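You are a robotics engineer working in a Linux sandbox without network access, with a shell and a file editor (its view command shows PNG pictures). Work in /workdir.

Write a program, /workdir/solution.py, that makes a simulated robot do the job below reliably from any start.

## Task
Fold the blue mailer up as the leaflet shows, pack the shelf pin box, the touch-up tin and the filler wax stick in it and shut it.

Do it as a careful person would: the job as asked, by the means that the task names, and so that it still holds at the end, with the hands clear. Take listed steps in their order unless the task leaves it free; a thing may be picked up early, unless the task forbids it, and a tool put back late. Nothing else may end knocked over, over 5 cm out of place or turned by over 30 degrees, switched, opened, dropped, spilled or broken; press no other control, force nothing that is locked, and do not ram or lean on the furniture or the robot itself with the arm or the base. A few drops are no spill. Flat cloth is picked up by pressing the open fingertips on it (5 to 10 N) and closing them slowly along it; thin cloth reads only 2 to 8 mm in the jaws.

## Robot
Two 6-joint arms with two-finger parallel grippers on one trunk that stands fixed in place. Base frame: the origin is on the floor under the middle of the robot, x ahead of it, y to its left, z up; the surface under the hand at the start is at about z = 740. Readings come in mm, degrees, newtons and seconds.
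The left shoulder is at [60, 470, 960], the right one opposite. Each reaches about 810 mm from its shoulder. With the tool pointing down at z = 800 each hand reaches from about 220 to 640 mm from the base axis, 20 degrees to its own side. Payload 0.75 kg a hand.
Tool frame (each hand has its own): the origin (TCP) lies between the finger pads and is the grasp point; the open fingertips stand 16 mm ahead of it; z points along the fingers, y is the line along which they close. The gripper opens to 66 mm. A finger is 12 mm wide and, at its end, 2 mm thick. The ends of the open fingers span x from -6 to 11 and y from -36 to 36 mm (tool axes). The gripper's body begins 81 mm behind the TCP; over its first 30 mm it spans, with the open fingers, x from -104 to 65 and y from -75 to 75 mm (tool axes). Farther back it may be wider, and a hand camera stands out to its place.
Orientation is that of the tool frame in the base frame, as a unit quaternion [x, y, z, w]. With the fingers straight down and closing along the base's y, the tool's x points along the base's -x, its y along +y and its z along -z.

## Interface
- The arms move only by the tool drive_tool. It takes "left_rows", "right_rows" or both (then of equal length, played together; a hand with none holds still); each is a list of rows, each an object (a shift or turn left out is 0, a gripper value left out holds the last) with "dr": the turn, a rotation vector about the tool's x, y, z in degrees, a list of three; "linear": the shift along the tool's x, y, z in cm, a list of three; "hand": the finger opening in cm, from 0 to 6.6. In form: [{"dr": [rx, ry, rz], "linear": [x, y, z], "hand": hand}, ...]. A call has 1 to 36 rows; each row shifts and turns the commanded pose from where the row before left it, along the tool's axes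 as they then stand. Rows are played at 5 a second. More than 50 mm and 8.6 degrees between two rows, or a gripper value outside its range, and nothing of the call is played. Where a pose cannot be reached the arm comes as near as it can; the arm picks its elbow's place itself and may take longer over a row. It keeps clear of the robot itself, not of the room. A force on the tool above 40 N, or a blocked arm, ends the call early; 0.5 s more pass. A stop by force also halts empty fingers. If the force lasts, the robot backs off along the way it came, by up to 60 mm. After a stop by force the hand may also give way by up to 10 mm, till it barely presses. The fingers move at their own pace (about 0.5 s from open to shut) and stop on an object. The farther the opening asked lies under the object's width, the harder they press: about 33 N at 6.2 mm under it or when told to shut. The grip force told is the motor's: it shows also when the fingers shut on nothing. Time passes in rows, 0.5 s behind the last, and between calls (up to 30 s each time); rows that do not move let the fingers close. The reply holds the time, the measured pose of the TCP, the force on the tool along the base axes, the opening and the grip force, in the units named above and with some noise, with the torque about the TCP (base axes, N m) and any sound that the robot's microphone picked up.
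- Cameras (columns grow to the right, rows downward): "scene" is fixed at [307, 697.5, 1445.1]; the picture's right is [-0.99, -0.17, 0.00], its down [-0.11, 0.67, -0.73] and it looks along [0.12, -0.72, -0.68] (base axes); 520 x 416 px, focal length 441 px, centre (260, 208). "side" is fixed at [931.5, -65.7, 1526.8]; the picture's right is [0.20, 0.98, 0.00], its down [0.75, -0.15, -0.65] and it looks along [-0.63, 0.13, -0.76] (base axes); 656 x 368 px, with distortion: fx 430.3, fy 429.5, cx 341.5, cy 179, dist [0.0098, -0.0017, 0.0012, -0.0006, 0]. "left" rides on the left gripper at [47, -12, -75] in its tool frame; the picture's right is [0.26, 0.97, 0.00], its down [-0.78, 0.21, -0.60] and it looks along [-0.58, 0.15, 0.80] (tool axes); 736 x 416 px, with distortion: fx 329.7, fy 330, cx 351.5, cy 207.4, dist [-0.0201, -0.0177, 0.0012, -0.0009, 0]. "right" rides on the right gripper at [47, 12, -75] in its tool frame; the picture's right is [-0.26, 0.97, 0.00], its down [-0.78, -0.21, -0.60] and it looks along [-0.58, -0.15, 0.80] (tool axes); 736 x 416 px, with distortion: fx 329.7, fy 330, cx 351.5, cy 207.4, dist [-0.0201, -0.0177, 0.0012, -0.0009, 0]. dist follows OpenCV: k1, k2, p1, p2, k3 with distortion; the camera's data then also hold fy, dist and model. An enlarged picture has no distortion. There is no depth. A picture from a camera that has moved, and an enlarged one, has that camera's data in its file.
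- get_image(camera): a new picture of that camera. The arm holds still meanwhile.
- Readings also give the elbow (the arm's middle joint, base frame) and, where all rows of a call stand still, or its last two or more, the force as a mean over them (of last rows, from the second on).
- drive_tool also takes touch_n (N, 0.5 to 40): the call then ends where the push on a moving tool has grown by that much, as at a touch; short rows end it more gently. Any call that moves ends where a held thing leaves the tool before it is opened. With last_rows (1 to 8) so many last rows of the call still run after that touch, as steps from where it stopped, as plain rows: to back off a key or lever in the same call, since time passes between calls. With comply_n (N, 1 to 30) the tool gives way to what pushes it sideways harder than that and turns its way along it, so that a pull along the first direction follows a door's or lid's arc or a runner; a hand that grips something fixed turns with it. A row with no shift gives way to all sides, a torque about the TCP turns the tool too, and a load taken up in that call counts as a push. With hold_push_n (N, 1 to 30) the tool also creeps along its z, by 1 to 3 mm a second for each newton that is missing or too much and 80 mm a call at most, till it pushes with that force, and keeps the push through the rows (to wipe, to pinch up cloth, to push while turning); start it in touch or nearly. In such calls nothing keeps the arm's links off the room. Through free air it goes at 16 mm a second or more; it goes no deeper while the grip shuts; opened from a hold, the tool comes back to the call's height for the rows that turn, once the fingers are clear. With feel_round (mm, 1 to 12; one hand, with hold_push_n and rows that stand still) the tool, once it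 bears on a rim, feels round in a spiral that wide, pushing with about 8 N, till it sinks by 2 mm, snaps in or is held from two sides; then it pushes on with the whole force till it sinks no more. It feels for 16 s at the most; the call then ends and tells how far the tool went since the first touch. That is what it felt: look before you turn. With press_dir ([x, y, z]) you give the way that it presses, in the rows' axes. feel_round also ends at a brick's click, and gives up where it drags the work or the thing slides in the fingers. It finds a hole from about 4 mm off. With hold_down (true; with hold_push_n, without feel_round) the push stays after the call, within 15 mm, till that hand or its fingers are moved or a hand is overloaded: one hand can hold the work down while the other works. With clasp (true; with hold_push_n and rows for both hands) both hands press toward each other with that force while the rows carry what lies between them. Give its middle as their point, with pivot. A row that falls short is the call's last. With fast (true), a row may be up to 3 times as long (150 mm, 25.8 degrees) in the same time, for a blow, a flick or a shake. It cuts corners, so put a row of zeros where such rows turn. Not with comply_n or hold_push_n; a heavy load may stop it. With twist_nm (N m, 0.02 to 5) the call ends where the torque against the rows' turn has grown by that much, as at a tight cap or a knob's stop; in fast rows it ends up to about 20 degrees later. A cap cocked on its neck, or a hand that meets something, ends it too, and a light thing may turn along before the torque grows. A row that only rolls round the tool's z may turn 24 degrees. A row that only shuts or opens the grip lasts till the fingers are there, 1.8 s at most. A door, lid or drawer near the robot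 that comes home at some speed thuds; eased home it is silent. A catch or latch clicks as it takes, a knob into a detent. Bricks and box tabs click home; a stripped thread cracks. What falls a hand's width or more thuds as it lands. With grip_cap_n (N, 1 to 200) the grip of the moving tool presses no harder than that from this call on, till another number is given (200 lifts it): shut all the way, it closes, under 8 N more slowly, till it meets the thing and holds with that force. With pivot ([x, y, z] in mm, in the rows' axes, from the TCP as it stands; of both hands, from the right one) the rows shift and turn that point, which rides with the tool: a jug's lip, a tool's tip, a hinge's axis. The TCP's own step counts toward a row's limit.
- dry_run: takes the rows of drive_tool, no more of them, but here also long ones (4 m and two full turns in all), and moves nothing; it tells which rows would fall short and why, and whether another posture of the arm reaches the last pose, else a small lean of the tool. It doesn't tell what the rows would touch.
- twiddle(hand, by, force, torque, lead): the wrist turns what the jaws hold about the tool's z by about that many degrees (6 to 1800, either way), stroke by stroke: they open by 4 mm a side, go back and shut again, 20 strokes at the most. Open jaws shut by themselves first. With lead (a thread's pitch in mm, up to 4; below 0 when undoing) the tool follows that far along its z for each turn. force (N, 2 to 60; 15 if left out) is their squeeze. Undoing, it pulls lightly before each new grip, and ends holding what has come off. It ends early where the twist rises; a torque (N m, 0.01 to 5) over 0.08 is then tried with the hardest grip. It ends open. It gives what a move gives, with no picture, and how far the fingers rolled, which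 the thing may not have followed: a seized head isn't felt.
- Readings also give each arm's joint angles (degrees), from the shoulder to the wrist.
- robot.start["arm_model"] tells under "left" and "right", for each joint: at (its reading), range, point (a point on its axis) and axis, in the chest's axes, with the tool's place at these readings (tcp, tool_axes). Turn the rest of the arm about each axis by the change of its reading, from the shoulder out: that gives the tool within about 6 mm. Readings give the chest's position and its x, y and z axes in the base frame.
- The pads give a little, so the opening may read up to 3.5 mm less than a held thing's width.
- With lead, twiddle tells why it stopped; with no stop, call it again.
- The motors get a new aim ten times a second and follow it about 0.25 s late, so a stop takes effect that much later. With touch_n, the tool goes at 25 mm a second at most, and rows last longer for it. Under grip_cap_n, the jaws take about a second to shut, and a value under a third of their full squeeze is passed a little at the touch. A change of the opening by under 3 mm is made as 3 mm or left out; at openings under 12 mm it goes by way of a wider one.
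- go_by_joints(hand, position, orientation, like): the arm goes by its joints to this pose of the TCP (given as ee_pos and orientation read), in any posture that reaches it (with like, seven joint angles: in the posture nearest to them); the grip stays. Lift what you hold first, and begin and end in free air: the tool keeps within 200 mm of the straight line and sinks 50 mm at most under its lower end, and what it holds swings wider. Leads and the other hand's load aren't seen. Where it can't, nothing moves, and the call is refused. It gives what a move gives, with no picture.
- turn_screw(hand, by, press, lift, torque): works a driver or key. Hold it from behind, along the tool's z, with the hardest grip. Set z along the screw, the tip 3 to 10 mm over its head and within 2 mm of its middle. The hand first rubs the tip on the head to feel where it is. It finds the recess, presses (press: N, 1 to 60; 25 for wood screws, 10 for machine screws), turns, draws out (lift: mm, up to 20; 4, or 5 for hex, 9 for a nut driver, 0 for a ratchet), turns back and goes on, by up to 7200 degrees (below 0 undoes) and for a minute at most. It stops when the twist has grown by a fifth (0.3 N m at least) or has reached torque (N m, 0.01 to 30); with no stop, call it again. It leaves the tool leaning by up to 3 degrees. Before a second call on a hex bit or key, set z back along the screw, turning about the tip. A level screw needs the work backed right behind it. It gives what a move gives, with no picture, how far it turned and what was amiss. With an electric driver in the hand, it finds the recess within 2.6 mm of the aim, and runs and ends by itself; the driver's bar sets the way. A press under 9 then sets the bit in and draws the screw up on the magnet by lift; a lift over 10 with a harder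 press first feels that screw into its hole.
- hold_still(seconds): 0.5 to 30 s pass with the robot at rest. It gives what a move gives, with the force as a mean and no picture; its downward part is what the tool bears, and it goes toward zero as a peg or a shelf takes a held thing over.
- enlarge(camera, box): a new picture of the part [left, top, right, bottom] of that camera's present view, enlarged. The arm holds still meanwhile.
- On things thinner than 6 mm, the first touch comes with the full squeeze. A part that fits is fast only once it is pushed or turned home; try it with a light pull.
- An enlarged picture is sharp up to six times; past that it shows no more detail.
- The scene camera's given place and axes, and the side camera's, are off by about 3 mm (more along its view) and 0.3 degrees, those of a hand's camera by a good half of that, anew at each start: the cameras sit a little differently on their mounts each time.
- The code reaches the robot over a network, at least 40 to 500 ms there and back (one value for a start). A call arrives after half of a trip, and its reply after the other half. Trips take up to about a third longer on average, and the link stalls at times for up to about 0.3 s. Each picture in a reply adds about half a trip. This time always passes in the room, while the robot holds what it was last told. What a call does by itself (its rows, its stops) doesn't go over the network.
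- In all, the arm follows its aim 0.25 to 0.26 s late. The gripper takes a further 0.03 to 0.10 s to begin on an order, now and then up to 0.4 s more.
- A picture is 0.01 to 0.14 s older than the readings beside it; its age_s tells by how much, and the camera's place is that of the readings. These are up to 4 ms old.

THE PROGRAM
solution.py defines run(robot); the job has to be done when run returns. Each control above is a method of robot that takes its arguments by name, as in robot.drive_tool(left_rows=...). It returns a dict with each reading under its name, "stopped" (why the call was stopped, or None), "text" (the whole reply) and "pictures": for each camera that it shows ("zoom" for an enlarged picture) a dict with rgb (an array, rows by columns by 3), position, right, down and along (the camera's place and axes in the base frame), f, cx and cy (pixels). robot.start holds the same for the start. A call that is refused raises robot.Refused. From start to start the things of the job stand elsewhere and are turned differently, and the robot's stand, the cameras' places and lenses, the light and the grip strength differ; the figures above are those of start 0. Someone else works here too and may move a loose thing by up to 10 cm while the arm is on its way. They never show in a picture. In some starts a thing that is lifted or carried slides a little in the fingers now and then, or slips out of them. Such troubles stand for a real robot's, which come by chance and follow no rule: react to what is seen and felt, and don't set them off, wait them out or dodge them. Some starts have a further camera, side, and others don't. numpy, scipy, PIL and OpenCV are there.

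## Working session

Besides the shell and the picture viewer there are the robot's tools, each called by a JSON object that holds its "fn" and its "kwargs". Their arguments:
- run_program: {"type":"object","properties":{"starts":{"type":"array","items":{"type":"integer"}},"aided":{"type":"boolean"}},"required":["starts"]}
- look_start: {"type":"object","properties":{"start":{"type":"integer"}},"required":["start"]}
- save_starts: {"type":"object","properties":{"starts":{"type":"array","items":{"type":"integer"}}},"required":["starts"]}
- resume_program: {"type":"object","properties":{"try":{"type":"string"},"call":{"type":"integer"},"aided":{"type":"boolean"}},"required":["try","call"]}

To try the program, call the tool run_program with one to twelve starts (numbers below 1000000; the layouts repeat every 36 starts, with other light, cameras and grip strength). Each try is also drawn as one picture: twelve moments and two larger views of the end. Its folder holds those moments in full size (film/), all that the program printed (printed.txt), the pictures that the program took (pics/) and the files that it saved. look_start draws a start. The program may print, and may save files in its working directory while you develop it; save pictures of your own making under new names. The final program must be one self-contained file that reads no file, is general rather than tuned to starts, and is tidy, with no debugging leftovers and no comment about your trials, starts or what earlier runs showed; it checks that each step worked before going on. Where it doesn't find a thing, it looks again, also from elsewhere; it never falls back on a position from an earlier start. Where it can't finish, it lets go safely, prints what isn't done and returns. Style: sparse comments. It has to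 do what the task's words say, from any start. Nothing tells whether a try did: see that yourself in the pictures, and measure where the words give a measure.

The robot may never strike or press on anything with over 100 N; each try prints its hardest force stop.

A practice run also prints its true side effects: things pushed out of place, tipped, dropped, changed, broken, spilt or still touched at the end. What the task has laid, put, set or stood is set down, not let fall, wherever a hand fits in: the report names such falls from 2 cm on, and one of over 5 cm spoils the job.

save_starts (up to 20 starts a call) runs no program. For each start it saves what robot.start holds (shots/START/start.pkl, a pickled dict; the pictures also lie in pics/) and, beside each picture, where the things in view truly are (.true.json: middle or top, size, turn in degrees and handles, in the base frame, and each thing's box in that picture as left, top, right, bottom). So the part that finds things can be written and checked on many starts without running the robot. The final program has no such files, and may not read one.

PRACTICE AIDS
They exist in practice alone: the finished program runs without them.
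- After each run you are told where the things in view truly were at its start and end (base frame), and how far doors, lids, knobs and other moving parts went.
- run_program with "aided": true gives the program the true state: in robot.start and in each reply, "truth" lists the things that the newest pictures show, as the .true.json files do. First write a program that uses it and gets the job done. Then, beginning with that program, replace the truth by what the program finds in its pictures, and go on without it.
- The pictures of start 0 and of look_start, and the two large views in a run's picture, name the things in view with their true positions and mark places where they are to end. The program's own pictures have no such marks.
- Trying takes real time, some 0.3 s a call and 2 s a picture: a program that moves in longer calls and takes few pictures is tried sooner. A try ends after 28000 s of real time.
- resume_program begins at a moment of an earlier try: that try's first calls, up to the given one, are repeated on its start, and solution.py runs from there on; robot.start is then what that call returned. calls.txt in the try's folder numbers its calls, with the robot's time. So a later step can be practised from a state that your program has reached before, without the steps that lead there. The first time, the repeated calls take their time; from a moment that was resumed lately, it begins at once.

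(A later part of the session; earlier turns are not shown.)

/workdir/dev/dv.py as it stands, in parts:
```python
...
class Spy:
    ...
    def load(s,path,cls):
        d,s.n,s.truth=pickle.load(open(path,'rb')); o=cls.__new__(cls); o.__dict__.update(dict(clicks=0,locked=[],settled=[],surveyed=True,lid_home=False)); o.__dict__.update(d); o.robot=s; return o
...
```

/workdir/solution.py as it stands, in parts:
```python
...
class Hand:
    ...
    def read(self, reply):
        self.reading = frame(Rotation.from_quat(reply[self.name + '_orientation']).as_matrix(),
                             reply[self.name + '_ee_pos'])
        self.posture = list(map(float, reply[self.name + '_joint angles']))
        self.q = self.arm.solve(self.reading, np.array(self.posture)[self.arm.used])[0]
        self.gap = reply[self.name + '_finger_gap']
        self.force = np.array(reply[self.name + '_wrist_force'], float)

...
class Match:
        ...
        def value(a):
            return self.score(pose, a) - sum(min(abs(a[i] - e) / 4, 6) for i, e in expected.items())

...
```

```bash
cd /workdir && sed -n 1130,1520p solution.py
```

```text
        self.swing(hand, at(31, 100), 32)
        self.move(hand, at(31, 45), speed=12)
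        self.move(hand, *[at(31, 45)] * 5, grip=0, grip_cap_n=4)
        self.move(hand, at(23, 41), at(17, 34), push=self.origin()[:3, :3] @ vec(-2 * end, 0, -2), speed=4)
        self.move(hand, *[at(17, 34)] * 2, grip=26, grip_cap_n=200)
        self.move(hand, at(15, 100))

    def roll_pose(self, hand, outer, top, inner, along, tilt, outside=0):
        """One fingertip on a side's inner wall, the other at the given distance from the box's middle."""
        s, turn = hand.sign, outer + top + inner

        def way(angle):
            return vec(cos(angle), sin(angle))

        end = vec(93.3, 1.5) + 61 * way(outer) + 6.8 * way(outer + top) + 59.6 * way(turn) + 1.5 * way(turn - 90)
        tip = end - (59.6 - along) * way(max(turn, 113 - tilt)) + 2 * way(-tilt) * np.interp(turn, [120, 180], [1, 0])
        gap = max(outside - tip[0], 0) / cos(tilt)
        R = rot([0, 1, 0], -10) @ lean(-90 * s, tilt, -90 * s)
        return self.put(R, [2, s * tip[0], max(tip[1], 4.5 + turn / 60)], (2, -s * gap / 2, 16)), gap

    def roll_side(self, hand):
        """Raises the outer wall, sets the crease at its top, and turns the inner wall down over the ears."""
        s, (outer, top, inner), axes = hand.sign, self.side(hand), self.origin()[:3, :3]
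        rest = outer, (top + inner) / 2, (top + inner) / 2

        def follow(*stages, speed, force=0):
            angles = [np.maximum(stage[:3], rest) for stage in stages]
            poses, gaps = zip(*[self.roll_pose(hand, *a, *stage[3:]) for a, stage in zip(angles, stages)])
            pushes = [force * axes @ vec(0, -s * sin(sum(a)), cos(sum(a))) for a in angles]
            self.move(hand, *poses, grip=gaps, push=pushes, speed=speed)

        def under(angle, r):
            point = [2, s * (95.3 + r * cos(angle)), max(r * sin(angle), 3.5)]
            return self.put(rot([0, 1, 0], -10) @ lean(-90 * s, 44, -90 * s), point, (2, s * OPEN / 2, 16))

        creased = outer > 6 and top + inner > 45
        entry = under(outer - 12, 48) if creased else self.roll_pose(hand, outer, max(top + inner, 10), 0, 42, 42)[0]
        aside = np.r_[axes[:, 1] * s, NONE]
        self.swing(hand, raised(shifted(entry, 40 * aside), 80), OPEN * creased)
        self.move(hand, raised(shifted(entry, 40 * aside), 30))
        self.move(hand, shifted(entry, 20 * aside), entry, speed=8)
        if creased:
            self.move(hand, *[under(angle, 48) for angle in np.linspace(outer, 90, 6)], speed=8)
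        else:
            follow(*[(outer, 16, 4, 42, 44) for outer in (4, 16, 32, 48, 64, 80)], speed=10)
            follow((66, 16, 4, 30, 46), (64, 16, 4, 13, 46, 138), (78, 16, 4, 13, 44, 124), speed=8)
        follow((90, 16, 4, 13, 42, 108 - 10 * creased), speed=8)
        follow((91, 32, 8, 13, 40, 106), (91, 54, 8, 13, 38, 104), speed=4, force=4)
        follow((91, 74, 8, 13, 34, 103), (91, 92, 8, 13, 30, 102), speed=4, force=6)
        self.call('hold_still', seconds=6)
        follow((90, 70, 8, 15, 30, 103), (90, 66, 8, 28, 28, 103), (90, 66, 10, 42, 24, 102), speed=6)
        follow((90, 81, 14, 42, 20, 100), (90, 90, 20, 42, 16, 98), speed=10)
        for stage in ((90, 92, 28, 42, 12, 97), (90, 92, 43, 45, 9, 97), (90, 92, 58, 50, 6, 97), (90, 90, 72, 54, 4, 96)):
            follow(stage, speed=6)
            if hand.force[2] > 22:
                raise Stuck('the inner wall is blocked')

    def astride(self, hand, w, v=90, tilt=2):
        return self.put(rot([0, 1, 0], -8) @ lean(-90 * hand.sign, tilt, -90 * hand.sign), [0, v * hand.sign, w])

    def seat_tabs(self, hand):
        """Squeezes the inner wall home at its foot, then drags it down till its tabs click into their slots."""
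        for w in (9, 6, 5, 5):
            self.move(hand, *[self.astride(hand, w, v) for v in (86, 89, 90, 90, 90)], grip=0)
            if hand.gap < 4:
                raise Stuck('the side wall is not in the fingers')
            if hand.gap < 10:
                break
            self.move(hand, *[self.astride(hand, w, 84)] * 2, grip=27)
        else:
            raise Stuck('not home')
        self.move(hand, *[self.astride(hand, w)] * 6, grip=0, grip_cap_n=4)
        for squeeze in (14, 17, 19, 20):
            if self.clicks >= 2:
                break
            self.move(hand, self.astride(hand, 30), speed=10)
            self.move(hand, *[self.astride(hand, 30)] * 4, grip=0, grip_cap_n=squeeze)
            self.move(hand, *[self.astride(hand, w) for w in (30, 22, 16, 16, 16)], push=-1.5 * squeeze * UP, speed=3)
            self.move(hand, *[self.astride(hand, 14)] * 6, grip=0, grip_cap_n=4)
        self.move(hand, *[self.astride(hand, w) for w in (14, 14, 100)], grip=26, grip_cap_n=200)

    def press_rim(self, hand):
        R = lean(-90 * hand.sign, 0)
        self.swing(hand, self.put(R, [0, 86 * hand.sign, 95]), 50)
        self.move(hand, *[self.put(R, [0, 86 * hand.sign, w]) for w in (72, 65, 64, 64, 64)],
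                  push=[NONE, NONE] + [-22 * UP] * 3, speed=6)
        self.ease(hand, 40)

    def crack_side(self, hand, force):
        s = hand.sign
        self.scoop(hand, lean(-90 * s, 8, -90 * s), (0, 128 * s), (0, s), 92.7, 34, force)

    def lid_axes(self, slope):
        """Along the lid, to the left, and away from the lid's inner face."""
        return self.origin() @ frame(rot([0, 1, 0], -slope), [54, 0, 62.3])

    def lid_slope(self):
        return self.angle('back') + self.angle('lid')

    def from_side(self, hand, slant, point, tip=(2, 0, 16)):
        """A pose in the lid's axes with the jaws square to the lid."""
        y, z = -hand.sign * UP, vec(-sin(slant), -hand.sign * cos(slant), 0)
        return tip_at(np.c_[np.cross(y, z), y, z], point, tip)

    def bend_flap(self, hand, grasp, hinge, axis, rest, goal):
        """Takes one of the lid's flaps between the jaws and turns it about its hinge."""
        lid = self.lid_axes(self.lid_slope())

        def at(angle, back=0):
            return lid @ about(axis, vec(*hinge), angle) @ grasp @ frame(np.eye(3), [0, 0, -back])

        self.swing(hand, raised(at(rest, 85), 60), 40)
        self.move(hand, at(rest, 65), at(rest), speed=15)
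        self.move(hand, *[at(rest)] * 4, grip=0, grip_cap_n=200)
        self.move(hand, *[at(angle) for angle in np.linspace(rest, goal, 9)[1:]], speed=15)
        self.call('hold_still', seconds=3)
        self.move(hand, at(0.85 * goal), at(0.7 * goal), speed=15)
        self.move(hand, at(0.6 * goal), at(0.6 * goal), at(0.55 * goal, 70), grip=35, speed=15)

    def bend_tuck(self, hand, goal=108):
        grasp = self.from_side(hand, 17, [132, 42 * hand.sign, 0]) @ frame(rot([0, 0, 1], 180), [4, 0, 0])
        self.bend_flap(hand, grasp, (104.3, 0, 0), (0, -1, 0), self.angle('tuck'), goal)

    def bend_wing(self, hand, goal=102):
        s = hand.sign
        self.bend_flap(hand, self.from_side(hand, 22, [52, 95 * s, 0]), (0, 82 * s, 0), (s, 0, 0),
                       self.angle(hand.name + ' wing'), goal)

    def wing_pose(self, hand, angle, clear=0):
        """One fingertip on the wing's back, the other behind the lid."""
        s, r = hand.sign, 38
        v, n = 82 + r * cos(angle) + 1.5 * sin(angle) + clear, r * sin(angle) - 1.5 * cos(angle)
        gap = n + np.interp(angle, [85, 115], [12, 1.5])
        return self.lid_axes(self.lid_slope()) @ self.from_side(hand, 22, [58, s * v, n], (2, -s * gap / 2, 16)), gap

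    def squeeze_wing(self, hand, goal):
        rest = self.angle(hand.name + ' wing')
        start, gap = self.wing_pose(hand, rest, 30)
        self.swing(hand, shifted(start, vec(0, 25 * hand.sign, 50, 0, 0, 0)), gap)
        self.move(hand, start)
        poses, gaps = zip(*[self.wing_pose(hand, angle) for angle in np.linspace(rest, goal, 8)])
        self.move(hand, *poses, grip=gaps, speed=8)
        self.call('hold_still', seconds=12)
        poses, gaps = zip(*[self.wing_pose(hand, *stage) for stage in ((130, 0), (110, 0), (85, 0), (85, 50))])
        self.move(hand, *poses, grip=gaps, speed=12)

    def hold_rim(self, hand):
        """Holds the box down by a side wall's outer corner, clear of the lid."""
        s = hand.sign

        def at(v, w):
            return self.put(lean(-90 * s, 45, -90 * s), [-5, s * v, w], (2, -s * 4.5, 16))

        self.swing(hand, at(135, 120), 9)
        self.move(hand, at(105, 69), at(89, 67.5), speed=10)
        self.move(hand, at(89, 64), at(89, 63.5), push=[NONE, -20 * UP], speed=4)

    def lid_pose(self, hand, slope, along, pitch, gap, tuck=None):
        """One fingertip behind the lid; the other is beyond its end, or bends the tuck as far as given."""
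        s, way, face = hand.sign, vec(cos(slope), 0, sin(slope)), vec(-sin(slope), 0, cos(slope))
        R = rot([0, 1, 0], -pitch) @ lean(-90 * s, 32)
        tip = along * way - np.interp(slope, [30, 95], [9.5, 1.5]) * face
        if tuck is not None:
            normal = vec(sin(slope + tuck), 0, -cos(slope + tuck))
            gap = ((104.3 * way - tip) @ normal + 2.5) / (-s * R[:, 1] @ normal)
        return self.put(R, tip + [54, 20 * s, 62.3], (8, s * gap / 2, 16)), gap

    def close_lid(self, hand):
        def follow(*stages, **options):
            poses, gaps = zip(*[self.lid_pose(hand, *stage) for stage in stages])
            self.move(hand, *poses, grip=gaps, **options)
            if norm(hand.force) > 28:
                raise Stuck('blocked')

        rest = self.lid_slope()
        start = shifted(self.lid_pose(hand, rest, 102, 0, 50)[0], np.r_[self.origin()[:3, :3] @ vec(20, 0, 0), NONE])
        self.swing(hand, start @ frame(np.eye(3), [0, 0, -90]), 50)
        self.move(hand, start, speed=12)
        follow(*[(slope, np.interp(slope, [30, 90], [102, 95]), 0, np.interp(slope, [45, 80], [40, OPEN]))
                 for slope in np.linspace(rest, 100, 7)], speed=10)
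        follow((112, 95, -3, OPEN), (124, 95, -7, OPEN), (136, 93, -10, OPEN), speed=6)
        follow((136, 92, -10, 44), (137, 90, -8, 44), speed=2)
        follow((138, 80, -2, 0, 68), (140, 70, 4, 0, 92), (143, 58, 12, 0, 126), speed=4)
        follow((148, 53, 13, 0, 125), (153, 49, 13, 0, 121), (158, 46, 13, 0, 117), speed=4)
        follow((160, 50, 12, OPEN), (166, 68, 5, OPEN), speed=4)
        holder = self.other(hand)
        P, aside = holder.pose(holder.aim), np.r_[self.origin()[:3, 1] * holder.sign, NONE]
        self.move(holder, P, raised(P, 4), raised(shifted(P, 25 * aside), 20), raised(shifted(P, 80 * aside), 70))
        follow((173, 76, 0, OPEN), speed=4)
        self.press_lid(hand)

    def press_lid(self, hand):
        poses = [self.lid_pose(hand, slope, 78, 0, OPEN)[0] for slope in (180, 182)]
        self.move(hand, *poses, speed=4, push=[NONE, -8 * UP])
        self.call('hold_still', seconds=15)
        self.lid_home = self.where(hand, (8, hand.sign * hand.gap / 2, 16))[2] < 67

    def where(self, hand, tip):
        return apply(inv(self.origin()) @ hand.pose(), tip)

    def parked(self, hand):
        return strides(hand.pose(hand.aim), rest_pose(hand), 25, 8) == 1

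    def park(self, hand):
        if not self.parked(hand):
            self.swing(hand, rest_pose(hand), OPEN)
            if hand.unsure:
                self.reset(hand)

    def survey(self, hand):
        s, sightings = hand.sign, []
        for azimuth, tilt, roll, u, v, height in [(70, 5, 0, 40, 30, 210), (40, 25, 0, 70, 20, 130),
                                                  (90, 30, 80, 0, 80, 150), (50, 10, 130, 20, 90, 200),
                                                  (100, 40, -80, 90, 70, 130), (30, 35, -130, 50, 90, 170),
                                                  (80, 15, -60, 110, 40, 190), (60, 45, 60, 20, 60, 110)]:
            R = lean(-s * azimuth, tilt, s * roll)
            sight = R @ [-0.5, 0.15 * s, 0.85]
            eye = self.at(u, s * v, 0) + sight * (height + 70) / sight[2]
            P = tip_at(R, eye, (47, -12 * s, -75))
            P[0, 3] = np.clip(P[0, 3], 260, 520)
            for _ in range(6):
                if hand.reaches(P):
                    break
                P[1, 3] += 25 * s
            else:
                continue
            self.swing(hand, P)
            hand.learn_play()
            view = self.view(hand.name, self.at(0, 0, 0))
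            information = locate_camera(view, self.box, (8, 0.05))
            if information is not None:
                sightings.append((view, information))
                trust = calibrate(hand, sightings)
        self.park(hand)
        if len(sightings) < 3:
            raise Stuck('the %s camera does not see the blank' % hand.name)

    # ------------------------------------------------------------ finding and moving the things

    def peer(self, hand, target, height=270):
        """A view of a point from the hand's camera."""
        for beyond, tilt in product((0, 45, 90), (-22, -8, 8, 24, 40)):
            R = lean(hand.bearing(target), tilt)
            sight = R @ [-0.55, 0.14 * hand.sign, 0.82]
            P = tip_at(R, target + (beyond, 0, 0) + sight * height / sight[2], (47, -12 * hand.sign, -75))
            if P[0, 3] > 230 and hand.reaches(P):
                self.swing(hand, P, OPEN)
                return self.view(hand.name, target)

    def sight(self, thing, view, place, half, least=0.5):
        """Where the view shows the thing, if it does."""
        if view is None:
            return None
        score, found = spot(view, thing, place, half)
        if score > 0.35 and half >= 100:
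            score, found = spot(view, thing, found, 50)
        return found if score > least else None

    def guesses(self, thing):
        yield thing.place
        s, hand = SIGN[thing.side], self.hands[thing.side]
        for x, y in ((480, 310), (330, 380), (500, 130), (330, 130), (450, -150), (400, -380)):
            eyes, target = hand if y > 0 else self.other(hand), vec(x, s * y, TABLE)
            self.park(self.other(eyes))
            yield self.sight(thing, self.peer(eyes, target, 330), target, 210, 0.45)
            for name in self.fixed:
                yield self.sight(thing, self.view(name, target + cuboid(-210, 210, -210, 210, 0, 20)), target, 210, 0.45)

    def find(self, thing):
        """Finds a thing on the table, and gives the hand that can take it."""
        for guess in self.guesses(thing):
            if guess is not None:
                hand = self.left if guess[1] > -60 * SIGN[thing.side] else self.right
                self.park(self.other(hand))
                thing.place = self.sight(thing, self.peer(hand, guess[:3]), guess, 120)
                if thing.place is not None:
                    return hand
        raise Stuck('the %s is not found' % thing.name)

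    def clear(self, P, gap, thing=None, margin=3):
        """Whether the gripper keeps off the table, the bench, the box and the other things."""
        F = BLANK.frames(self.box, self.angles)
        points = [apply(M, X) for M, X in zip(F, BLANK.grid)]
        points += [t.corners() for t in self.things if t is not thing and t.place is not None]
        points = apply(inv(P), np.vstack(points))
        for k, X in enumerate(gripper_parts(gap)):
            sides, Y = ConvexHull(X).equations, apply(P, X)
            if (points @ sides[:, :3].T + sides[:, 3]).max(1).min() < margin or Y[:, 2].min() < TABLE + (0 if k < 2 else 12):
                return False
            if Y[:, 0].min() < 182 and Y[:, 2].min() < 843:
                return False
        return True

    def grasps(self, hand, thing, pitches, rolls=(0,)):
        """Ways to take a thing: its frame, and the tool's pose in that frame."""
        gap = min(OPEN, thing.width + 24)
        yaws = thing.place[3] + vec(0, 180)
        if thing.round:
            yaws = hand.bearing(thing.place) + vec(0, 30, -30, 60, -60, 90, -90)
        for pitch, roll in sorted(product(pitches, rolls), key=lambda p: abs(p[0]) + 3 * abs(p[1])):
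            grasp = tip_at(rot([1, 0, 0], roll) @ lean(0, pitch), [0.1 * pitch, 0, 7 + 0.03 * pitch])
            for yaw in yaws:
                M = placed([*thing.place[:3], yaw])
                if hand.reaches(raised(M @ grasp, 90), M @ grasp) and self.clear(M @ grasp, gap, thing):
                    yield M, grasp

    def passable(self, hand, poses):
        return hand.reaches(*[blend(A, B, t) for A, B in zip(poses, poses[1:]) for t in (0, 0.25, 0.5, 0.75, 1)])

    def way_in(self, hand, thing):
        """The tool's way from the thing to its place in the box."""
        u, v, yaw = thing.berth
        for turn in (0,) if thing.round else (0, 180):
            for M, grasp in self.grasps(hand, thing, thing.pitches):
                end, side = [self.origin() @ placed([u, v, 3, yaw + turn]) @ grasp for v in (v, 200 * hand.sign)]
                start = M @ grasp
                low = [raised(start, 30), raised(side, 27), raised(side, 78)]
                near = hand.sign * apply(inv(self.origin()), M[:3, 3])[1] < 200
                way = [start, *([raised(start, 180), raised(end, 180)] if near else low), raised(end, 78), end]
                if self.passable(hand, way):
                    return way

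    def way_aside(self, hand, thing):
        """The tool's way from the thing to a free place on the hand's side."""
        others = [t.place for t in self.things if t is not thing and t.place is not None]
        spots = [vec(x, y * hand.sign, TABLE) for x, y in ((430, 420), (340, 420), (430, 490), (340, 490), (510, 420))]
        spots = [p for p in spots if all(norm(p - other[:3]) > 100 for other in others)]
        for M, grasp in self.grasps(hand, thing, (0, 8, 16, 24, 32, 40, 48), (0, 7, -7, 14, -14)):
            for p, turn in product(spots, (0, 30, -30, 60, -60, 90, -90)):
                start, end = M @ grasp, placed([*p, place_of(M)[3] + turn]) @ grasp
                height = 30 if self.angle('front') < 10 or hand.sign * M[1, 3] > 200 else 180
                way = [start, raised(start, height), raised(end, height), end]
                if self.passable(hand, way) and self.clear(end, OPEN, thing):
                    return way

    def take(self, hand, thing, plan):
        """Grips the thing where a last look shows it, and gives the planned way."""
        gap = min(OPEN, thing.width + 24)
        for _ in range(3):
            way, before = plan(hand, thing), thing.place
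            if way is None:
                raise Stuck('the %s is out of reach' % thing.name)
            hover = raised(way[0], 75) @ frame(np.eye(3), [15, 0, 0])
            hover = hover if hand.reaches(hover) else raised(way[0], 75)
            self.swing(hand, raised(hover, 70) if hand.reaches(raised(hover, 70)) else hover, OPEN)
            self.move(hand, hover)
            thing.place = self.sight(thing, self.view(hand.name, before[:3]), before, 50)
            if thing.place is None:
                thing.place = before
                raise Stuck('the %s has been moved' % thing.name)
            way = plan(hand, thing)
            if way and strides(hand.pose(), raised(way[0], 75), 45, 25) == 1:
                break
        else:
            raise Stuck('the %s does not lie still' % thing.name)
        self.move(hand, raised(way[0], 28), raised(way[0], 12), grip=gap, speed=16)
        self.move(hand, raised(way[0], 5), way[0], speed=5)
        if hand.pose()[2, 3] > way[0][2, 3] + 5:
            raise Stuck('the fingers have landed on something')
        self.move(hand, *[way[0]] * 7, grip=0, grip_cap_n=9)
        if not self.holds(hand, thing):
            raise Stuck('the %s is not in the fingers' % thing.name)
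        return way

    def drag(self, hand, thing, goal):
        """Draws a thing along under the shut fingertips."""
        for tilt, turn in product((0, 15, 35, 50), (0, 35, 70)):
            R = lean(hand.bearing(thing.place) + turn * hand.sign, tilt)
            A, B = [tip_at(R, p[:3] + thing.height * UP, lowest_tip(R, 0)) for p in (thing.place, goal)]
            if hand.reaches(raised(A, 90), A, B, raised(B, 90)) and self.clear(raised(A, 4), 0, thing):
                break
        else:
            raise Stuck('the %s is out of reach' % thing.name)
        down, along = -5 * UP, 3 * unit((B - A)[:3, 3])
        self.swing(hand, raised(A, 90), 0)
        self.move(hand, raised(A, 10), speed=15)
        self.move(hand, A, A, B, B, push=[NONE, down, down + along, down + along], speed=5)
        self.ease(hand, 90)
        thing.place = vec(*goal[:3], thing.place[3])

    def holds(self, hand, thing):
        return -4.5 < hand.gap - thing.width < 3

    def move_aside(self, hand, thing):
        if self.way_aside(hand, thing):
            self.carry(hand, thing, self.way_aside)
        else:
            self.drag(hand, thing, thing.place[:3] + 80 * unit(vec(430, 400 * hand.sign, TABLE) - thing.place[:3]))

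    def carry(self, hand, thing, plan):
```

```bash
cd /workdir && sed -n 1520,1880p solution.py
```

```text
    def carry(self, hand, thing, plan):
        way = self.take(hand, thing, plan)
        held, end = inv(way[0]) @ placed(thing.place), way[-1]
        try:
            self.move(hand, raised(way[0], 8), *way[1:-1], speed=25, carrying=True)
            if not self.holds(hand, thing):
                raise Stuck('the %s has slipped out' % thing.name)
            view, expected = self.view(hand.name, end[:3, 3]), place_of(hand.pose() @ held)
            view.hidden[:] = 0
            seen = self.sight(thing, view, expected, 50, 0.45)
            if seen is not None:
                along = unit(end[:3, 1] * [1, 1, 0]) @ rot(UP, 90)
                slide = np.clip((seen - expected)[:3] @ along, -20, 20) * along
                end = shifted(end, np.r_[-slide, NONE])
            self.move(hand, raised(end, (way[-2] - end)[2, 3]), raised(end, 20), speed=10, carrying=True)
            self.move(hand, raised(end, -1), speed=4, carrying=True)
        except Stuck:
            self.put_back(hand, thing, way)
            raise
        thing.place = place_of(way[-1] @ held)
        self.open_over(hand, thing, end)

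    def open_over(self, hand, thing, P):
        self.move(hand, *[P] * 3, grip=thing.width + 5, grip_cap_n=200)
        self.move(hand, raised(P, 25), raised(P, 100), speed=15)

    def put_back(self, hand, thing, way):
        self.call('hold_still', seconds=1)
        if self.holds(hand, thing):
            P = hand.pose()
            height = max(P[2, 3], way[-2][2, 3])
            self.move(hand, raised(P, height - P[2, 3]), raised(way[0], height - way[0][2, 3]), raised(way[0], 12))
            self.move(hand, way[0], speed=4)
            self.open_over(hand, thing, way[0])

    def let_go(self):
        """Gets both hands clear from wherever a step has left them."""
        for hand in sorted(self.hands.values(), key=lambda hand: norm(hand.push)):
            if self.parked(hand):
                continue
            P, gap = hand.pose(hand.aim), min(OPEN, hand.gap + 12)
            back = P @ frame(np.eye(3), [0, 0, -85])
            for way in ([back, raised(back, 60)], [back], [raised(P, 120)], [raised(P, 50)]):
                try:
                    self.move(hand, P, P, *way, grip=gap, speed=14, grip_cap_n=200)
                    break
                except Stuck:
                    P = hand.pose(hand.aim)
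            self.reset(hand)
            self.park(hand)

    # ------------------------------------------------------------ making room

    def slide_path(self, turning=True):
        goal = self.box + 1.08 * (HOME - self.box) * (1, 1, 1, turning)
        via = vec(min(self.box[0], 340) if abs(self.box[3]) > 5 else goal[0], *goal[1:])
        return [*np.linspace(self.box, via, 7), goal]

    def in_the_way(self, thing):
        """Whether the thing lies where the blank will slide or the hands will work."""
        u, v, _ = apply(inv(placed(HOME)), thing.corners()).T
        for u0, u1, v0, v1 in ((-140, 65, -345, 345), (65, 240, -165, 275), (240, 300, -100, 100)):
            if u.max() > u0 and u.min() < u1 and v.max() > v0 and v.min() < v1:
                return True
        flat = np.vstack(BLANK.grid)
        swept = np.vstack([apply(placed(p), flat) for p in self.slide_path()])
        x, y, _ = abs(apply(inv(placed(thing.place)), swept)).T
        return bool(np.any((x < thing.length / 2 + 22) & (y < thing.width / 2 + 22)))

    def make_room(self):
        for thing in self.things:
            if thing.place is None or self.in_the_way(thing):
                self.move_aside(self.find(thing), thing)
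                self.find(thing)
                self.release()

    def fingertip_path(self, hand, path, spots):
        for (u, v), tilt, turn in product(spots, (8, 16, 24, 32, 40), (0, -35, -70)):
            points = [apply(placed(p), [u, v * hand.sign, 3]) for p in path]
            poses = [tip_at(lean(hand.bearing(p) + turn * hand.sign, tilt), p, (8, 0, 16)) for p in points]
            if min(p[0] for p in points) > 265 and hand.reaches(raised(poses[0], 60), *poses):
                if self.clear(raised(poses[0], 12), 4, margin=9):
                    return poses

    def slide(self):
        """Slides the flat blank under the fingertips to where both hands reach all of it."""
        paths = {hand: self.fingertip_path(hand, self.slide_path(), ((-5, 130), (85, 112), (165, 100), (0, 190)))
                 for hand in self.hands.values()}
        if not all(paths.values()):
            hand = self.left if self.box[1] > 0 else self.right
            paths = {hand: self.fingertip_path(hand, self.slide_path(False), ((45, 0), (45, 60), (100, 60)))}
            if not paths[hand]:
                raise Stuck('the blank is out of reach')
        for hand, poses in paths.items():
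            self.swing(hand, raised(poses[0], 60), 4)
            self.move(hand, raised(poses[0], 10))
            self.move(hand, poses[0], poses[0], push=[NONE, -9 * UP], speed=4)
        tracks = {hand: [] for hand in paths}
        for hand, poses in paths.items():
            q = hand.aim
            for k, (A, B) in enumerate(zip(poses, poses[1:])):
                m = max(strides(p[k], p[k + 1], 9, 3) for p in paths.values())
                way = (B - A)[:3, 3] / max(norm((B - A)[:3, 3]), 1)
                for t in np.arange(1, m + 1) / m:
                    q = hand.joints(blend(A, B, t), q)
                    tracks[hand].append((q, 3.5 * way - 9 * UP, 4))
            tracks[hand].append((q, -9 * UP, 4))
        self.play(tracks)
        self.box = HOME.copy() if len(paths) > 1 else vec(*HOME[:3], self.box[3])
        self.release()

    def carry_tray(self, hand):
        self.swing(hand, self.astride(hand, 110), 30)
        self.move(hand, self.astride(hand, 38), speed=15)
        self.move(hand, *[self.astride(hand, 38)] * 4, grip=0, grip_cap_n=200)
        self.box = HOME.copy()
        self.move(hand, *[self.astride(hand, 38)] * 2, speed=8)
        self.move(hand, *[self.astride(hand, w) for w in (38, 38, 38, 110)], grip=26)

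    def release(self):
        """Lifts the hands that press on the box and parks both."""
        for hand in self.hands.values():
            if norm(hand.push):
                self.ease(hand, 110)
        for hand in self.hands.values():
            self.park(hand)

    def centre(self):
        """Brings the box back to where both hands reach all of it."""
        for _ in range(4):
            x, y, _, yaw = self.box - HOME
            if -6 < x < 10 and abs(y) < 9 and abs(yaw) < 3.5:
                return
            sides = [self.angle(name + ' outer') for name in HANDS]
            if self.locked:
                self.carry_tray(self.hands[self.locked[0]])
            elif max(sides) < 10:
                self.make_room()
                self.slide()
            else:
                return
            self.release()
            self.look()

    # ------------------------------------------------------------ the steps, each with its check

    def again(self, name):
        """How often this has been tried before."""
        self.tried[name] += 1
        return self.tried[name] - 1

    def bent(self, name, least, slack):
        return self.angle(name) > least - slack * self.tried[name]

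    def prepare(self):
        for thing in self.things:
            self.find(thing)
        self.make_room()

    def prepared(self):
        return all(thing.place is not None and not self.in_the_way(thing) for thing in self.things)

    def front_wall(self):
        if self.angle('front') < 8:
            self.expect({'front': 15})
            self.crack_front(min(14 + 2 * self.again('crack front'), 19))
        else:
            self.expect({'front': 92, 'left front ear': -30, 'right front ear': -30})
            self.hold_floor(self.right, 62, -50, lean(90, 35))
            self.push_front(min(156 + 5 * self.again('front'), 163))

    def back_wall(self):
        if self.angle('back') < 20 and self.angle('left wing') < 9:
            self.expect({'left wing': 20, 'back': 0, 'lid': 0})
            return self.crack_wing(min(13 + 1.5 * self.again('crack wing'), 17))
        self.hold_floor(self.right, -22, -10, lean(180, 0))
        if self.angle('back') < 28:
            self.expect({'back': 44, 'lid': 1, 'left wing': 20})
            self.lift_lid()
            self.park(self.left)
            self.look()
        if self.angle('back') > 24:
            self.expect({'back': 88, 'lid': -52, 'left wing': 15, 'left back ear': -30, 'right back ear': -30})
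            self.fold_back(min(156 + 5 * self.again('back'), 163))

    def open_ears(self, hand):
        names = {end: '%s %s ear' % (hand.name, wall) for end, wall in WALLS.items()}
        return {end: name for end, name in names.items() if not self.bent(name, 80, 3)}

    def ears(self, hand):
        ears = self.open_ears(hand)
        self.expect({**{wall: self.angle(wall) - 6 for wall in WALLS.values()}, **dict.fromkeys(ears.values(), 90)})
        self.hold_floor(self.other(hand), -15, -40 * hand.sign, lean(180, 0), grip=36)
        for end, name in ears.items():
            self.fold_ear(hand, end, min(150 + 6 * self.again(name), 162))

    def side(self, hand):
        return vec(*[self.angle(hand.name + part) for part in SIDE])

    def side_locked(self, hand):
        """A side wall is locked when it stands square and its tabs have clicked; it is then taken as fixed."""
        outer, top, inner = self.side(hand)
        looks_so = abs(top - 90) < 10 and abs(inner - 90) < 10 and self.tried[hand.name + ' tabs'] > 2
        if abs(outer - 90) > 9 or not (self.clicks >= 2 or looks_so):
            return False
        self.locked.append(hand.name)
        self.settled += [BLANK.index[hand.name + part] for part in SIDE + (' front ear', ' back ear')]
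        self.angles[self.settled], self.clicks = 90, 0
        return True

    def side_wall(self, hand):
        holder, names = self.other(hand), [hand.name + part for part in SIDE]
        self.hold_box(holder)
        if not self.locked and self.angle(names[0]) < 25:
            leaning = {end: wall for end, wall in WALLS.items() if self.angle(wall) < 85 - 2 * self.tried[end]}
            for end, wall in leaning.items():
                self.again(end)
                self.expect({wall: 86, '%s %s ear' % (hand.name, wall): 90})
                self.right_wall(hand, end)
            if leaning:
                return
        if self.side(hand) @ (2, 1, 1) < 7:
            self.expect(dict(zip(names, (0, 10, 0))))
            self.crack_side(hand, min(10 + 1.5 * self.again(names[1]), 14))
            self.park(hand)
            self.look()
        if self.side(hand) @ (2, 1, 1) < 7:
            return
        self.expect({**dict.fromkeys(names, 90), 'front': 89, 'back': 89})
        if self.side(hand)[0] < 75 or sum(self.side(hand)) < 240:
            self.clicks = 0
            self.roll_side(hand)
        else:
            self.swing(hand, self.astride(hand, 110, 84), 40)
            self.move(hand, self.astride(hand, 12, 84), speed=10)
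        self.again(hand.name + ' tabs')
        self.seat_tabs(hand)
        self.ease(holder, 110)
        self.park(holder)
        self.press_rim(hand)

    def tuck(self):
        self.expect({'tuck': 59, 'lid': self.angle('lid')})
        self.hold_middle(self.left)
        self.bend_tuck(self.right, 108 + 6 * self.again('tuck'))

    def wing(self, hand):
        name = hand.name + ' wing'
        self.hold_middle(self.other(hand))
        if self.angle(name) < 35:
            self.expect({name: 56, 'lid': self.angle('lid')})
            self.bend_wing(hand)
            self.park(hand)
            self.look()
        if self.angle(name) >= 35:
            self.expect({name: 90, 'lid': self.angle('lid')})
            self.squeeze_wing(hand, min(154 + 5 * self.again(name), 165))

    def inside(self, thing):
        if thing.place is None:
            return False
        u, v, _ = apply(inv(self.origin()), thing.place[:3])
        return abs(u) < 50 and abs(v) < 82

    def packed(self, thing):
        if self.inside(thing):
            hand, middle = self.hands[thing.side], vec(*self.at(0, thing.berth[1], 3), 0)
            self.park(self.other(hand))
            thing.place = self.sight(thing, self.peer(hand, middle[:3]), middle, 70, 0.35)
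        return self.inside(thing)

    def pack(self, thing):
        hand = self.find(thing)
        if hand.name == thing.side and self.way_in(hand, thing):
            self.carry(hand, thing, self.way_in)
        else:
            self.move_aside(hand, thing)

    def excess(self, thing):
        """How far a packed thing lies out towards where the tuck and the wings will come down."""
        outline = thing.corners(vec(*thing.place[:3], self.box[3]) if thing.round else None)
        u, v, _ = apply(inv(self.origin()), outline).T
        return vec(min(u.min() + 46, 0), min(v.min() + 76.5, 0) + max(v.max() - 76.5, 0), 0)

    def all_stowed(self):
        stowed = [self.packed(thing) and not self.excess(thing).any() for thing in self.things]
        return all(stowed) or self.tried['stow'] > 2 and all(map(self.inside, self.things))

    def stow(self):
        self.again('stow')
        for thing in self.things:
            self.release()
            if not self.inside(thing):
                self.pack(thing)
            elif self.excess(thing).any():
                shift = self.excess(thing) + 7 * np.sign(self.excess(thing))
                hand = self.left if thing.berth[1] > 0 else self.right
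                self.drag(hand, thing, thing.place[:3] - self.origin()[:3, :3] @ shift)

    def shut(self):
        self.release()
        self.expect({'lid': 90, 'tuck': 90, 'left wing': 90, 'right wing': 90})
        if self.angle('lid') < 68:
            self.hold_rim(self.right)
            self.close_lid(self.left)
        else:
            self.swing(self.left, raised(self.lid_pose(self.left, 180, 78, 0, OPEN)[0], 70), OPEN)
            self.press_lid(self.left)

    def is_shut(self):
        return self.lid_home and self.angle('lid') > 76 and self.angle('tuck') > 70

    def plan(self):
        """The steps in their order: what each is called, its check, and what is done while the check fails."""
        steps = [('finding the mailer', lambda: self.surveyed, self.locate),
                 ('making room', self.prepared, self.prepare),
                 ('folding up the front wall', partial(self.bent, 'front', 88, 4), self.front_wall),
                 ('folding up the back wall', partial(self.bent, 'back', 88, 4), self.back_wall)]
        steps += [('folding in the %s ears' % name, lambda hand=hand: not self.open_ears(hand), partial(self.ears, hand))
                  for name, hand in self.hands.items()]
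        steps += [('locking the %s side wall' % name, partial(self.side_locked, hand), partial(self.side_wall, hand))
                  for name, hand in self.hands.items()]
        steps += [('bending the tuck', partial(self.bent, 'tuck', 50, 1), self.tuck)]
        steps += [('bending the %s wing' % name, partial(self.bent, name + ' wing', 86.5, 1), partial(self.wing, hand))
                  for name, hand in reversed(self.hands.items())]
        steps += [('packing the ' + thing.name, partial(self.packed, thing), partial(self.pack, thing))
                  for thing in self.things]
        return steps + [('checking that the things lie clear of the flaps', self.all_stowed, self.stow),
                        ('shutting the lid', self.is_shut, self.shut)]

    def finish(self, check, work):
        """Repeats a step's work, with a look after each try, till its check holds."""
        for left in range(TRIES, -1, -1):
            try:
                if check():
                    return True
                if not left:
                    break
                if self.done > 1 and self.angle('lid') < 20:
                    self.centre()
                work()
                self.release()
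            except Stuck:
                self.let_go()
            if self.surveyed:
                self.look()
        return False

    def run(self):
        plan = self.plan()
        while self.done < len(plan):
            if not self.finish(*plan[self.done][1:]):
                print('Not done:', ', '.join(name for name, *_ in plan[self.done:]))
                break
            self.done += 1
        self.release()


def run(robot):
    Job(robot).run()
```

```bash
cd /workdir && cat dev/ed.py && cat dev/whole.sh && grep -n "robot.log\|self.seen(\|self.looked(\|self.checkpoint(\|self.snap(\|#DEV" dev/core.py dev/rig.py dev/things.py dev/job.py | cut -c1-190 && sed -n '/def finish/,$p' dev/job.py && head -8 dev/job.py && awk 'length>120{print FILENAME": "FNR": "length}' dev/core.py dev/rig.py dev/things.py dev/job.py
```

```text
class Ed:
    def __init__(s,p): s.p='/workdir/dev/'+p; s.s=open(s.p).read()
    def rep(s,a,b):
        assert s.s.count(a)==1,(s.s.count(a),a); s.s=s.s.replace(a,b); s.save()
    def between(s,a,b,new):
        assert s.s.count(a)==1,(s.s.count(a),a)
        i=s.s.index(a); k=s.s.index(b,i); s.s=s.s[:i]+new+s.s[k:]; s.save()
    def save(s): open(s.p,'w').write(s.s)
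#!/bin/bash
cat > /workdir/solution.py <<F
import sys; sys.path.insert(0,'/workdir/dev')
from dv import *
from job import *
def run(robot):
    Job(Spy(robot)).run()
F
dev/rig.py:210:        if norm((hand.pose() - P)[:3, 3]) > 8: self.robot.log('OFF', hand.name, (hand.pose() - P)[:3, 3])
dev/job.py:55:        self.robot.log('search', self.box, round(score, 2))
dev/job.py:59:        self.robot.log('fit', fit.pose, round(fit.share, 2), fit.matched.sum(), self.robot.state())
dev/job.py:102:            self.looked(views, fit, expected)
dev/job.py:148:            self.robot.log('miss', round(miss, 1), round(table, 1), point, hand.force)
dev/job.py:155:        self.robot.log('scoop', self.where(hand, tip), hand.force, self.robot.state())
dev/job.py:182:            self.robot.log('crease', round(angle), aim, hand.force, self.robot.state())
dev/job.py:237:        self.robot.log('under', self.where(hand, tip), self.robot.state())
dev/job.py:239:        self.robot.log('lifted', self.where(hand, tip), self.robot.state())
dev/job.py:265:        self.robot.log('in', hand.gap, self.robot.state())
dev/job.py:269:        self.robot.log('lid', hand.gap, hand.force, self.robot.state())
dev/job.py:273:        self.robot.log('free', hand.gap, hand.force, self.robot.state())
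dev/job.py:302:        self.robot.log('ear', self.where(hand, (2, 0, 16)), hand.force, self.robot.state())
dev/job.py:304:        self.robot.log('held', self.where(hand, (2, 0, 16)), hand.force, self.robot.state())
dev/job.py:317:        self.robot.log('on ear', self.where(hand, (2, 0, 16)), hand.gap, hand.force, self.robot.state())
dev/job.py:319:        self.robot.log('drawn', self.where(hand, (2, 0, 16)), hand.gap, hand.force, self.robot.state())
dev/job.py:346:            self.robot.log('roll', stages[-1], hand.gap, hand.force, self.robot.state())
dev/job.py:367:        self.robot.log('set', self.robot.state())
dev/job.py:382:            self.robot.log('squeeze', hand.gap, hand.force, self.clicks, self.robot.state())
dev/job.py:391:        self.robot.log('light', hand.gap, hand.force, self.clicks, self.robot.state())
dev/job.py:398:            self.robot.log('drag', hand.gap, self.where(hand, (2, 0, 16)), hand.force, self.clicks, self.robot.state())
dev/job.py:400:            self.robot.log('light', hand.gap, hand.force, self.clicks, self.robot.state())
dev/job.py:408:        self.robot.log('rim', self.where(hand, (2, 0, 16)), hand.force, self.clicks, self.robot.state())
dev/job.py:437:        self.robot.log('flap', hand.gap, hand.force, self.robot.state())
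dev/job.py:439:        self.robot.log('bent', hand.gap, hand.force, self.robot.state())
dev/job.py:467:        self.robot.log('wing', hand.gap, hand.force, self.robot.state())
dev/job.py:469:        self.robot.log('held', hand.gap, hand.force, self.robot.state())
dev/job.py:498:            self.robot.log('lid', stages[-1][0], hand.gap, hand.force, self.clicks, self.robot.state())
dev/job.py:524:        self.robot.log('shut', self.where(hand, (8, hand.sign * hand.gap / 2, 16)), hand.force, self.robot.state())
dev/job.py:565:        self.robot.log(hand.name, np.round(trust * 10).astype(int))
dev/job.py:586:        self.seen(view, thing, score, found)
dev/job.py:688:        self.robot.log('down', hand.pose()[:3, 3] - way[0][:3, 3], hand.force)
dev/job.py:692:        self.robot.log('grip', hand.gap)
dev/job.py:710:        self.robot.log('dragged', hand.pose()[:3, 3] - B[:3, 3], hand.force)
dev/job.py:736:                self.robot.log('slide', slide)
dev/job.py:743:        self.robot.log('set', hand.pose()[:3, 3] - end[:3, 3], hand.force, hand.gap)
dev/job.py:1058:            self.checkpoint()
dev/job.py:1069:                self.robot.log('STUCK', why)
dev/job.py:1078:            self.robot.log('==', plan[self.done][0])
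    def finish(self, check, work):
        """Repeats a step's work, with a look after each try, till its check holds."""
        for left in range(TRIES, -1, -1):
            self.checkpoint()
            try:
                if check():
                    return True
                if not left:
                    break
                if self.done > 1 and self.angle('lid') < 20:
                    self.centre()
                work()
                self.release()
            except Stuck as why:
                self.robot.log('STUCK', why)
                self.let_go()
            if self.surveyed:
                self.look()
        return False

    def run(self):
        plan = self.plan()
        while self.done < len(plan):
            self.robot.log('==', plan[self.done][0])
            if not self.finish(*plan[self.done][1:]):
                print('Not done:', ', '.join(name for name, *_ in plan[self.done:]))
                break
            self.done += 1
        self.release()


def run(robot):
    Job(robot).run()
from things import *
from collections import Counter
from functools import partial


UP = vec(0, 0, 1)
NONE = np.zeros(3)
HOME = vec(360, 0, TABLE, 0)
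dev/rig.py: 280: 121
dev/rig.py: 349: 126
dev/things.py: 71: 122
dev/job.py: 198: 129
dev/job.py: 202: 121
dev/job.py: 236: 125
dev/job.py: 267: 126
dev/job.py: 370: 123
dev/job.py: 597: 121
dev/job.py: 618: 125
dev/job.py: 1043: 121
```

```bash
cd /workdir && cat > dev/unused.py <<'E'
import ast, re, sys
src = open('/workdir/solution.py').read(); t = ast.parse(src)
loads = {n.id for n in ast.walk(t) if isinstance(n, ast.Name) and isinstance(n.ctx, ast.Load)}
attrs = {n.attr for n in ast.walk(t) if isinstance(n, ast.Attribute) and isinstance(n.ctx, ast.Load)}
for n in ast.walk(t):
    if isinstance(n, (ast.FunctionDef, ast.ClassDef)) and n.name not in loads | attrs and not n.name.startswith('__'): print('def', n.name, n.lineno)
    if isinstance(n, ast.Attribute) and isinstance(n.ctx, ast.Store) and n.attr not in attrs: print('attr', n.attr, n.lineno)
    if isinstance(n, (ast.Import, ast.ImportFrom)):
        for a in n.names:
            if (a.asname or a.name) not in loads: print('import', a.name)
    if isinstance(n, ast.FunctionDef):
        L = {m.id for m in ast.walk(n) if isinstance(m, ast.Name) and isinstance(m.ctx, ast.Load)}
        S = {m.id for m in ast.walk(n) if isinstance(m, ast.Name) and isinstance(m.ctx, ast.Store)} | {a.arg for a in n.args.args}
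        for v in S - L - {'_', 'self'}: print('local', n.name, v, n.lineno)
for n in t.body:
    if isinstance(n, ast.Assign):
        for m in ast.walk(n):
            if isinstance(m, ast.Name) and isinstance(m.ctx, ast.Store) and m.id not in loads: print('global', m.id)
import builtins
stores = {n.id for n in ast.walk(t) if isinstance(n, ast.Name) and isinstance(n.ctx, ast.Store)} | {n.name for n in ast.walk(t) if isinstance(n, (ast.FunctionDef, ast.ClassDef, ast.ExceptHandler))} | {n.arg for n in ast.walk(t) if isinstance(n, ast.arg)} | {a.asname or a.name for n in ast.walk(t) if isinstance(n, (ast.Import, ast.ImportFrom)) for a in n.names}
print('undefined', loads - stores - set(dir(builtins)))
defs = {n.name for n in ast.walk(t) if isinstance(n, ast.FunctionDef)} | {n.attr for n in ast.walk(t) if isinstance(n, ast.Attribute) and isinstance(n.ctx, ast.Store)} | stores
print('undefined self attrs', {n.attr for n in ast.walk(t) if isinstance(n, ast.Attribute) and isinstance(n.value, ast.Name) and n.value.id == 'self'} - defs)
E
python3 dev/unused.py; python3 - <<'E'
import json,glob
zs=set()
for f in sorted(glob.glob('/workdir/shots/*/pics/*scene*.true.json')):
    d=json.load(open(f))
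    th=d if isinstance(d,list) else d.get('things',d)
    zs.add(str([ (t.get('name','')[:8], (t.get('middle') or t.get('top'))[2]) for t in th if 'tin' in t.get('name','')]))
print(len(glob.glob('/workdir/shots/*')), zs)
E
```

```text
local survey trust 1340
attr sd 647
undefined set()
undefined self attrs set()Traceback (most recent call last):
  File "<stdin>", line 6, in <module>
TypeError: 'NoneType' object is not subscriptable
```

```bash
cd /workdir && python3 - <<'E'
import json,glob
fs=sorted(glob.glob('/workdir/shots/*/pics/*scene*.true.json'))
print(len(fs)); print(open(fs[0]).read()[:1500])
E
grep -n "\.sd\b" dev/*.py | head; for p in rig.py:280 rig.py:349 things.py:71 job.py:198 job.py:202 job.py:236 job.py:267 job.py:370 job.py:597 job.py:618 job.py:1043; do sed -n "${p#*:}p" dev/${p%:*}; done; sed -n 44,68p dev/job.py; sed -n 540,570p dev/job.py
```

```text
36
{"time_s": 0.0, "things": [{"name": "blue mailer", "centre": [366.0, 38.0, 741.0], "size": [186.0, 108.0, 3.0], "yaw": -100.0, "tilt": 0, "foot_top_z": [740.0, 743.0], "box": [247, 207, 321, 276]}, {"name": "shelf pin box", "centre": [477.0, 264.0, 749.0], "size": [70.0, 44.0, 18.0], "yaw": -55.0, "tilt": 0, "foot_top_z": [740.0, 758.0], "box": [192, 295, 228, 338]}, {"name": "blue mailer inside", "top": [370.0, 38.0, 743.0], "size": [142.0, 81.0], "yaw": -100.0}, {"name": "touch-up tin", "centre": [483.0, 355.0, 749.0], "size": [48.0, 48.0, 18.0], "yaw": -128.0, "tilt": 0, "foot_top_z": [740.0, 758.0], "box": [178, 345, 208, 376]}, {"name": "filler wax stick", "centre": [510.0, -233.0, 748.0], "size": [80.0, 20.0, 17.0], "yaw": 2.0, "tilt": 0, "foot_top_z": [740.0, 757.0], "box": [229, 150, 260, 161]}, {"name": "blue mailer left inner wall", "centre": [400.0, 226.0, 741.0], "handles": [[404.0, 248.0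, 741.0]], "moves": "turns", "axis": [0.98, -0.18, 0.0], "pivot": [395.0, 197.0, 741.0], "now": 0.0, "shut_open": [90.0, 0.0], "box": [225, 287, 285, 328]}, {"name": "blue mailer left wall top", "centre": [394.0, 194.0, 741.0], "moves": "turns", "axis": [0.98, -0.18, 0.0], "pivot": [393.0, 190.0, 741.0], "now": 0.0, "shut_open": [90.0, 0.0], "box": [236, 285, 286, 302]}, {"name": "blue mailer right front ear", "centre": [264.0, -59.0, 741.0], "handles": [[264.0, -77.0, 741.0]], "moves": "turns", "axis": [-0.98, 0.18, 0.0], "pivot": [266.0, -35.0, 741.0], "now": -0.0, "shut_open": 
dev/fallback1.py:647:        self.sd = np.sqrt(np.diag(inv(self.information + prior)))
dev/rig.py:331:        self.sd = np.sqrt(np.diag(inv(self.information + prior)))
            best = score[i, j], vec(centre[0] + i * step + reach - half, centre[1] + j * step + reach - half, TABLE, yaw)
            inner, outer = view.sample(view.hue, p - 2.5 * n), np.minimum(*[view.sample(view.hue, p + s * n) for s in (1, 2)])
                scores[yaw] = 0.7 * block_score(card, thing.length, thing.width, yaw, step) + 0.3 * abs(ends[0] - ends[1])
            point = [-54 - r * cos(angle) - 1.5 * sin(angle) - clear, 30, max(2, r * sin(angle) + 1.5 - 1.5 * cos(angle) - drop)]
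            return axes @ vec(np.interp(angle, [30, 70, 150], [8, 4, 3]), 0, np.interp(angle, [30, 90, 150], [2, 0, -5]))
        self.move(hand, *[self.put(lean(-90, 55, -90), [174, v, w], tip) for v, w in ((140, 2), (120, 2), (96, 3))], speed=8)
        self.move(hand, *[at(*s) for s in stages], push=[axes @ vec(-sin(b), 0, cos(b)) * b / 25 for b, _ in stages], speed=8)
        for stage in ((90, 92, 28, 42, 12, 97), (90, 92, 43, 45, 9, 97), (90, 92, 58, 50, 6, 97), (90, 90, 72, 54, 4, 96)):
                yield self.sight(thing, self.view(name, target + cuboid(-210, 210, -210, 210, 0, 20)), target, 210, 0.45)
            if (points @ sides[:, :3].T + sides[:, 3]).max(1).min() < margin or Y[:, 2].min() < TABLE + (0 if k < 2 else 12):
        steps += [('folding in the %s ears' % name, lambda hand=hand: not self.open_ears(hand), partial(self.ears, hand))
        self.done, self.tried, self.locked, self.settled = 0, Counter(), [], []

    def locate(self):
        """Finds the flat blank and sets the cameras and the arms right by it."""
        middle = vec(400, 50, TABLE)
        views = [self.mask(self.cameras[name], name, middle) for name in self.fixed]
        for hand in self.hands.values():
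            self.reset(hand)
        self.play({hand: self.track(hand, [rest_pose(hand)], speed=35) for hand in self.hands.values()})
        wide = [self.view(name, middle) for name in self.cameras]
        self.box, score = search_blank(views + [v for v in wide if v.name in self.fixed])
        self.robot.log('search', self.box, round(score, 2))
        self.white = {view.name: table_colour(view, self.box) for view in wide}
        views = [view for view in (self.view(name, self.extent(FLAT)) for name in self.fixed) if view]
        fit = Fit(views, self.box, FLAT, 10, FLAT, (3, 0.005), (14, 10, 7, 5, 3, 2, 2))
        self.robot.log('fit', fit.pose, round(fit.share, 2), fit.matched.sum(), self.robot.state())
        if score < 0.5 or fit.share < 0.5:
            raise Stuck('the blank is not found')
        self.box = fit.pose
        for view in views:
            self.cameras[view.name].pose = view.pose
        for hand in self.hands.values():
            self.survey(hand)
        self.surveyed = True

        for azimuth, tilt, roll, u, v, height in [(70, 5, 0, 40, 30, 210), (40, 25, 0, 70, 20, 130),
                                                  (90, 30, 80, 0, 80, 150), (50, 10, 130, 20, 90, 200),
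                                                  (100, 40, -80, 90, 70, 130), (30, 35, -130, 50, 90, 170),
                                                  (80, 15, -60, 110, 40, 190), (60, 45, 60, 20, 60, 110)]:
            R = lean(-s * azimuth, tilt, s * roll)
            sight = R @ [-0.5, 0.15 * s, 0.85]
            eye = self.at(u, s * v, 0) + sight * (height + 70) / sight[2]
            P = tip_at(R, eye, (47, -12 * s, -75))
            P[0, 3] = np.clip(P[0, 3], 260, 520)
            for _ in range(6):
                if hand.reaches(P):
                    break
                P[1, 3] += 25 * s
            else:
                continue
            self.swing(hand, P)
            hand.learn_play()
            view = self.view(hand.name, self.at(0, 0, 0))
            information = locate_camera(view, self.box, (8, 0.05))
            if information is not None:
                sightings.append((view, information))
                trust = calibrate(hand, sightings)
        self.park(hand)
        if len(sightings) < 3:
            raise Stuck('the %s camera does not see the blank' % hand.name)
        self.robot.log(hand.name, np.round(trust * 10).astype(int))

    # ------------------------------------------------------------ finding and moving the things

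    def peer(self, hand, target, height=270):
        """A view of a point from the hand's camera."""
```

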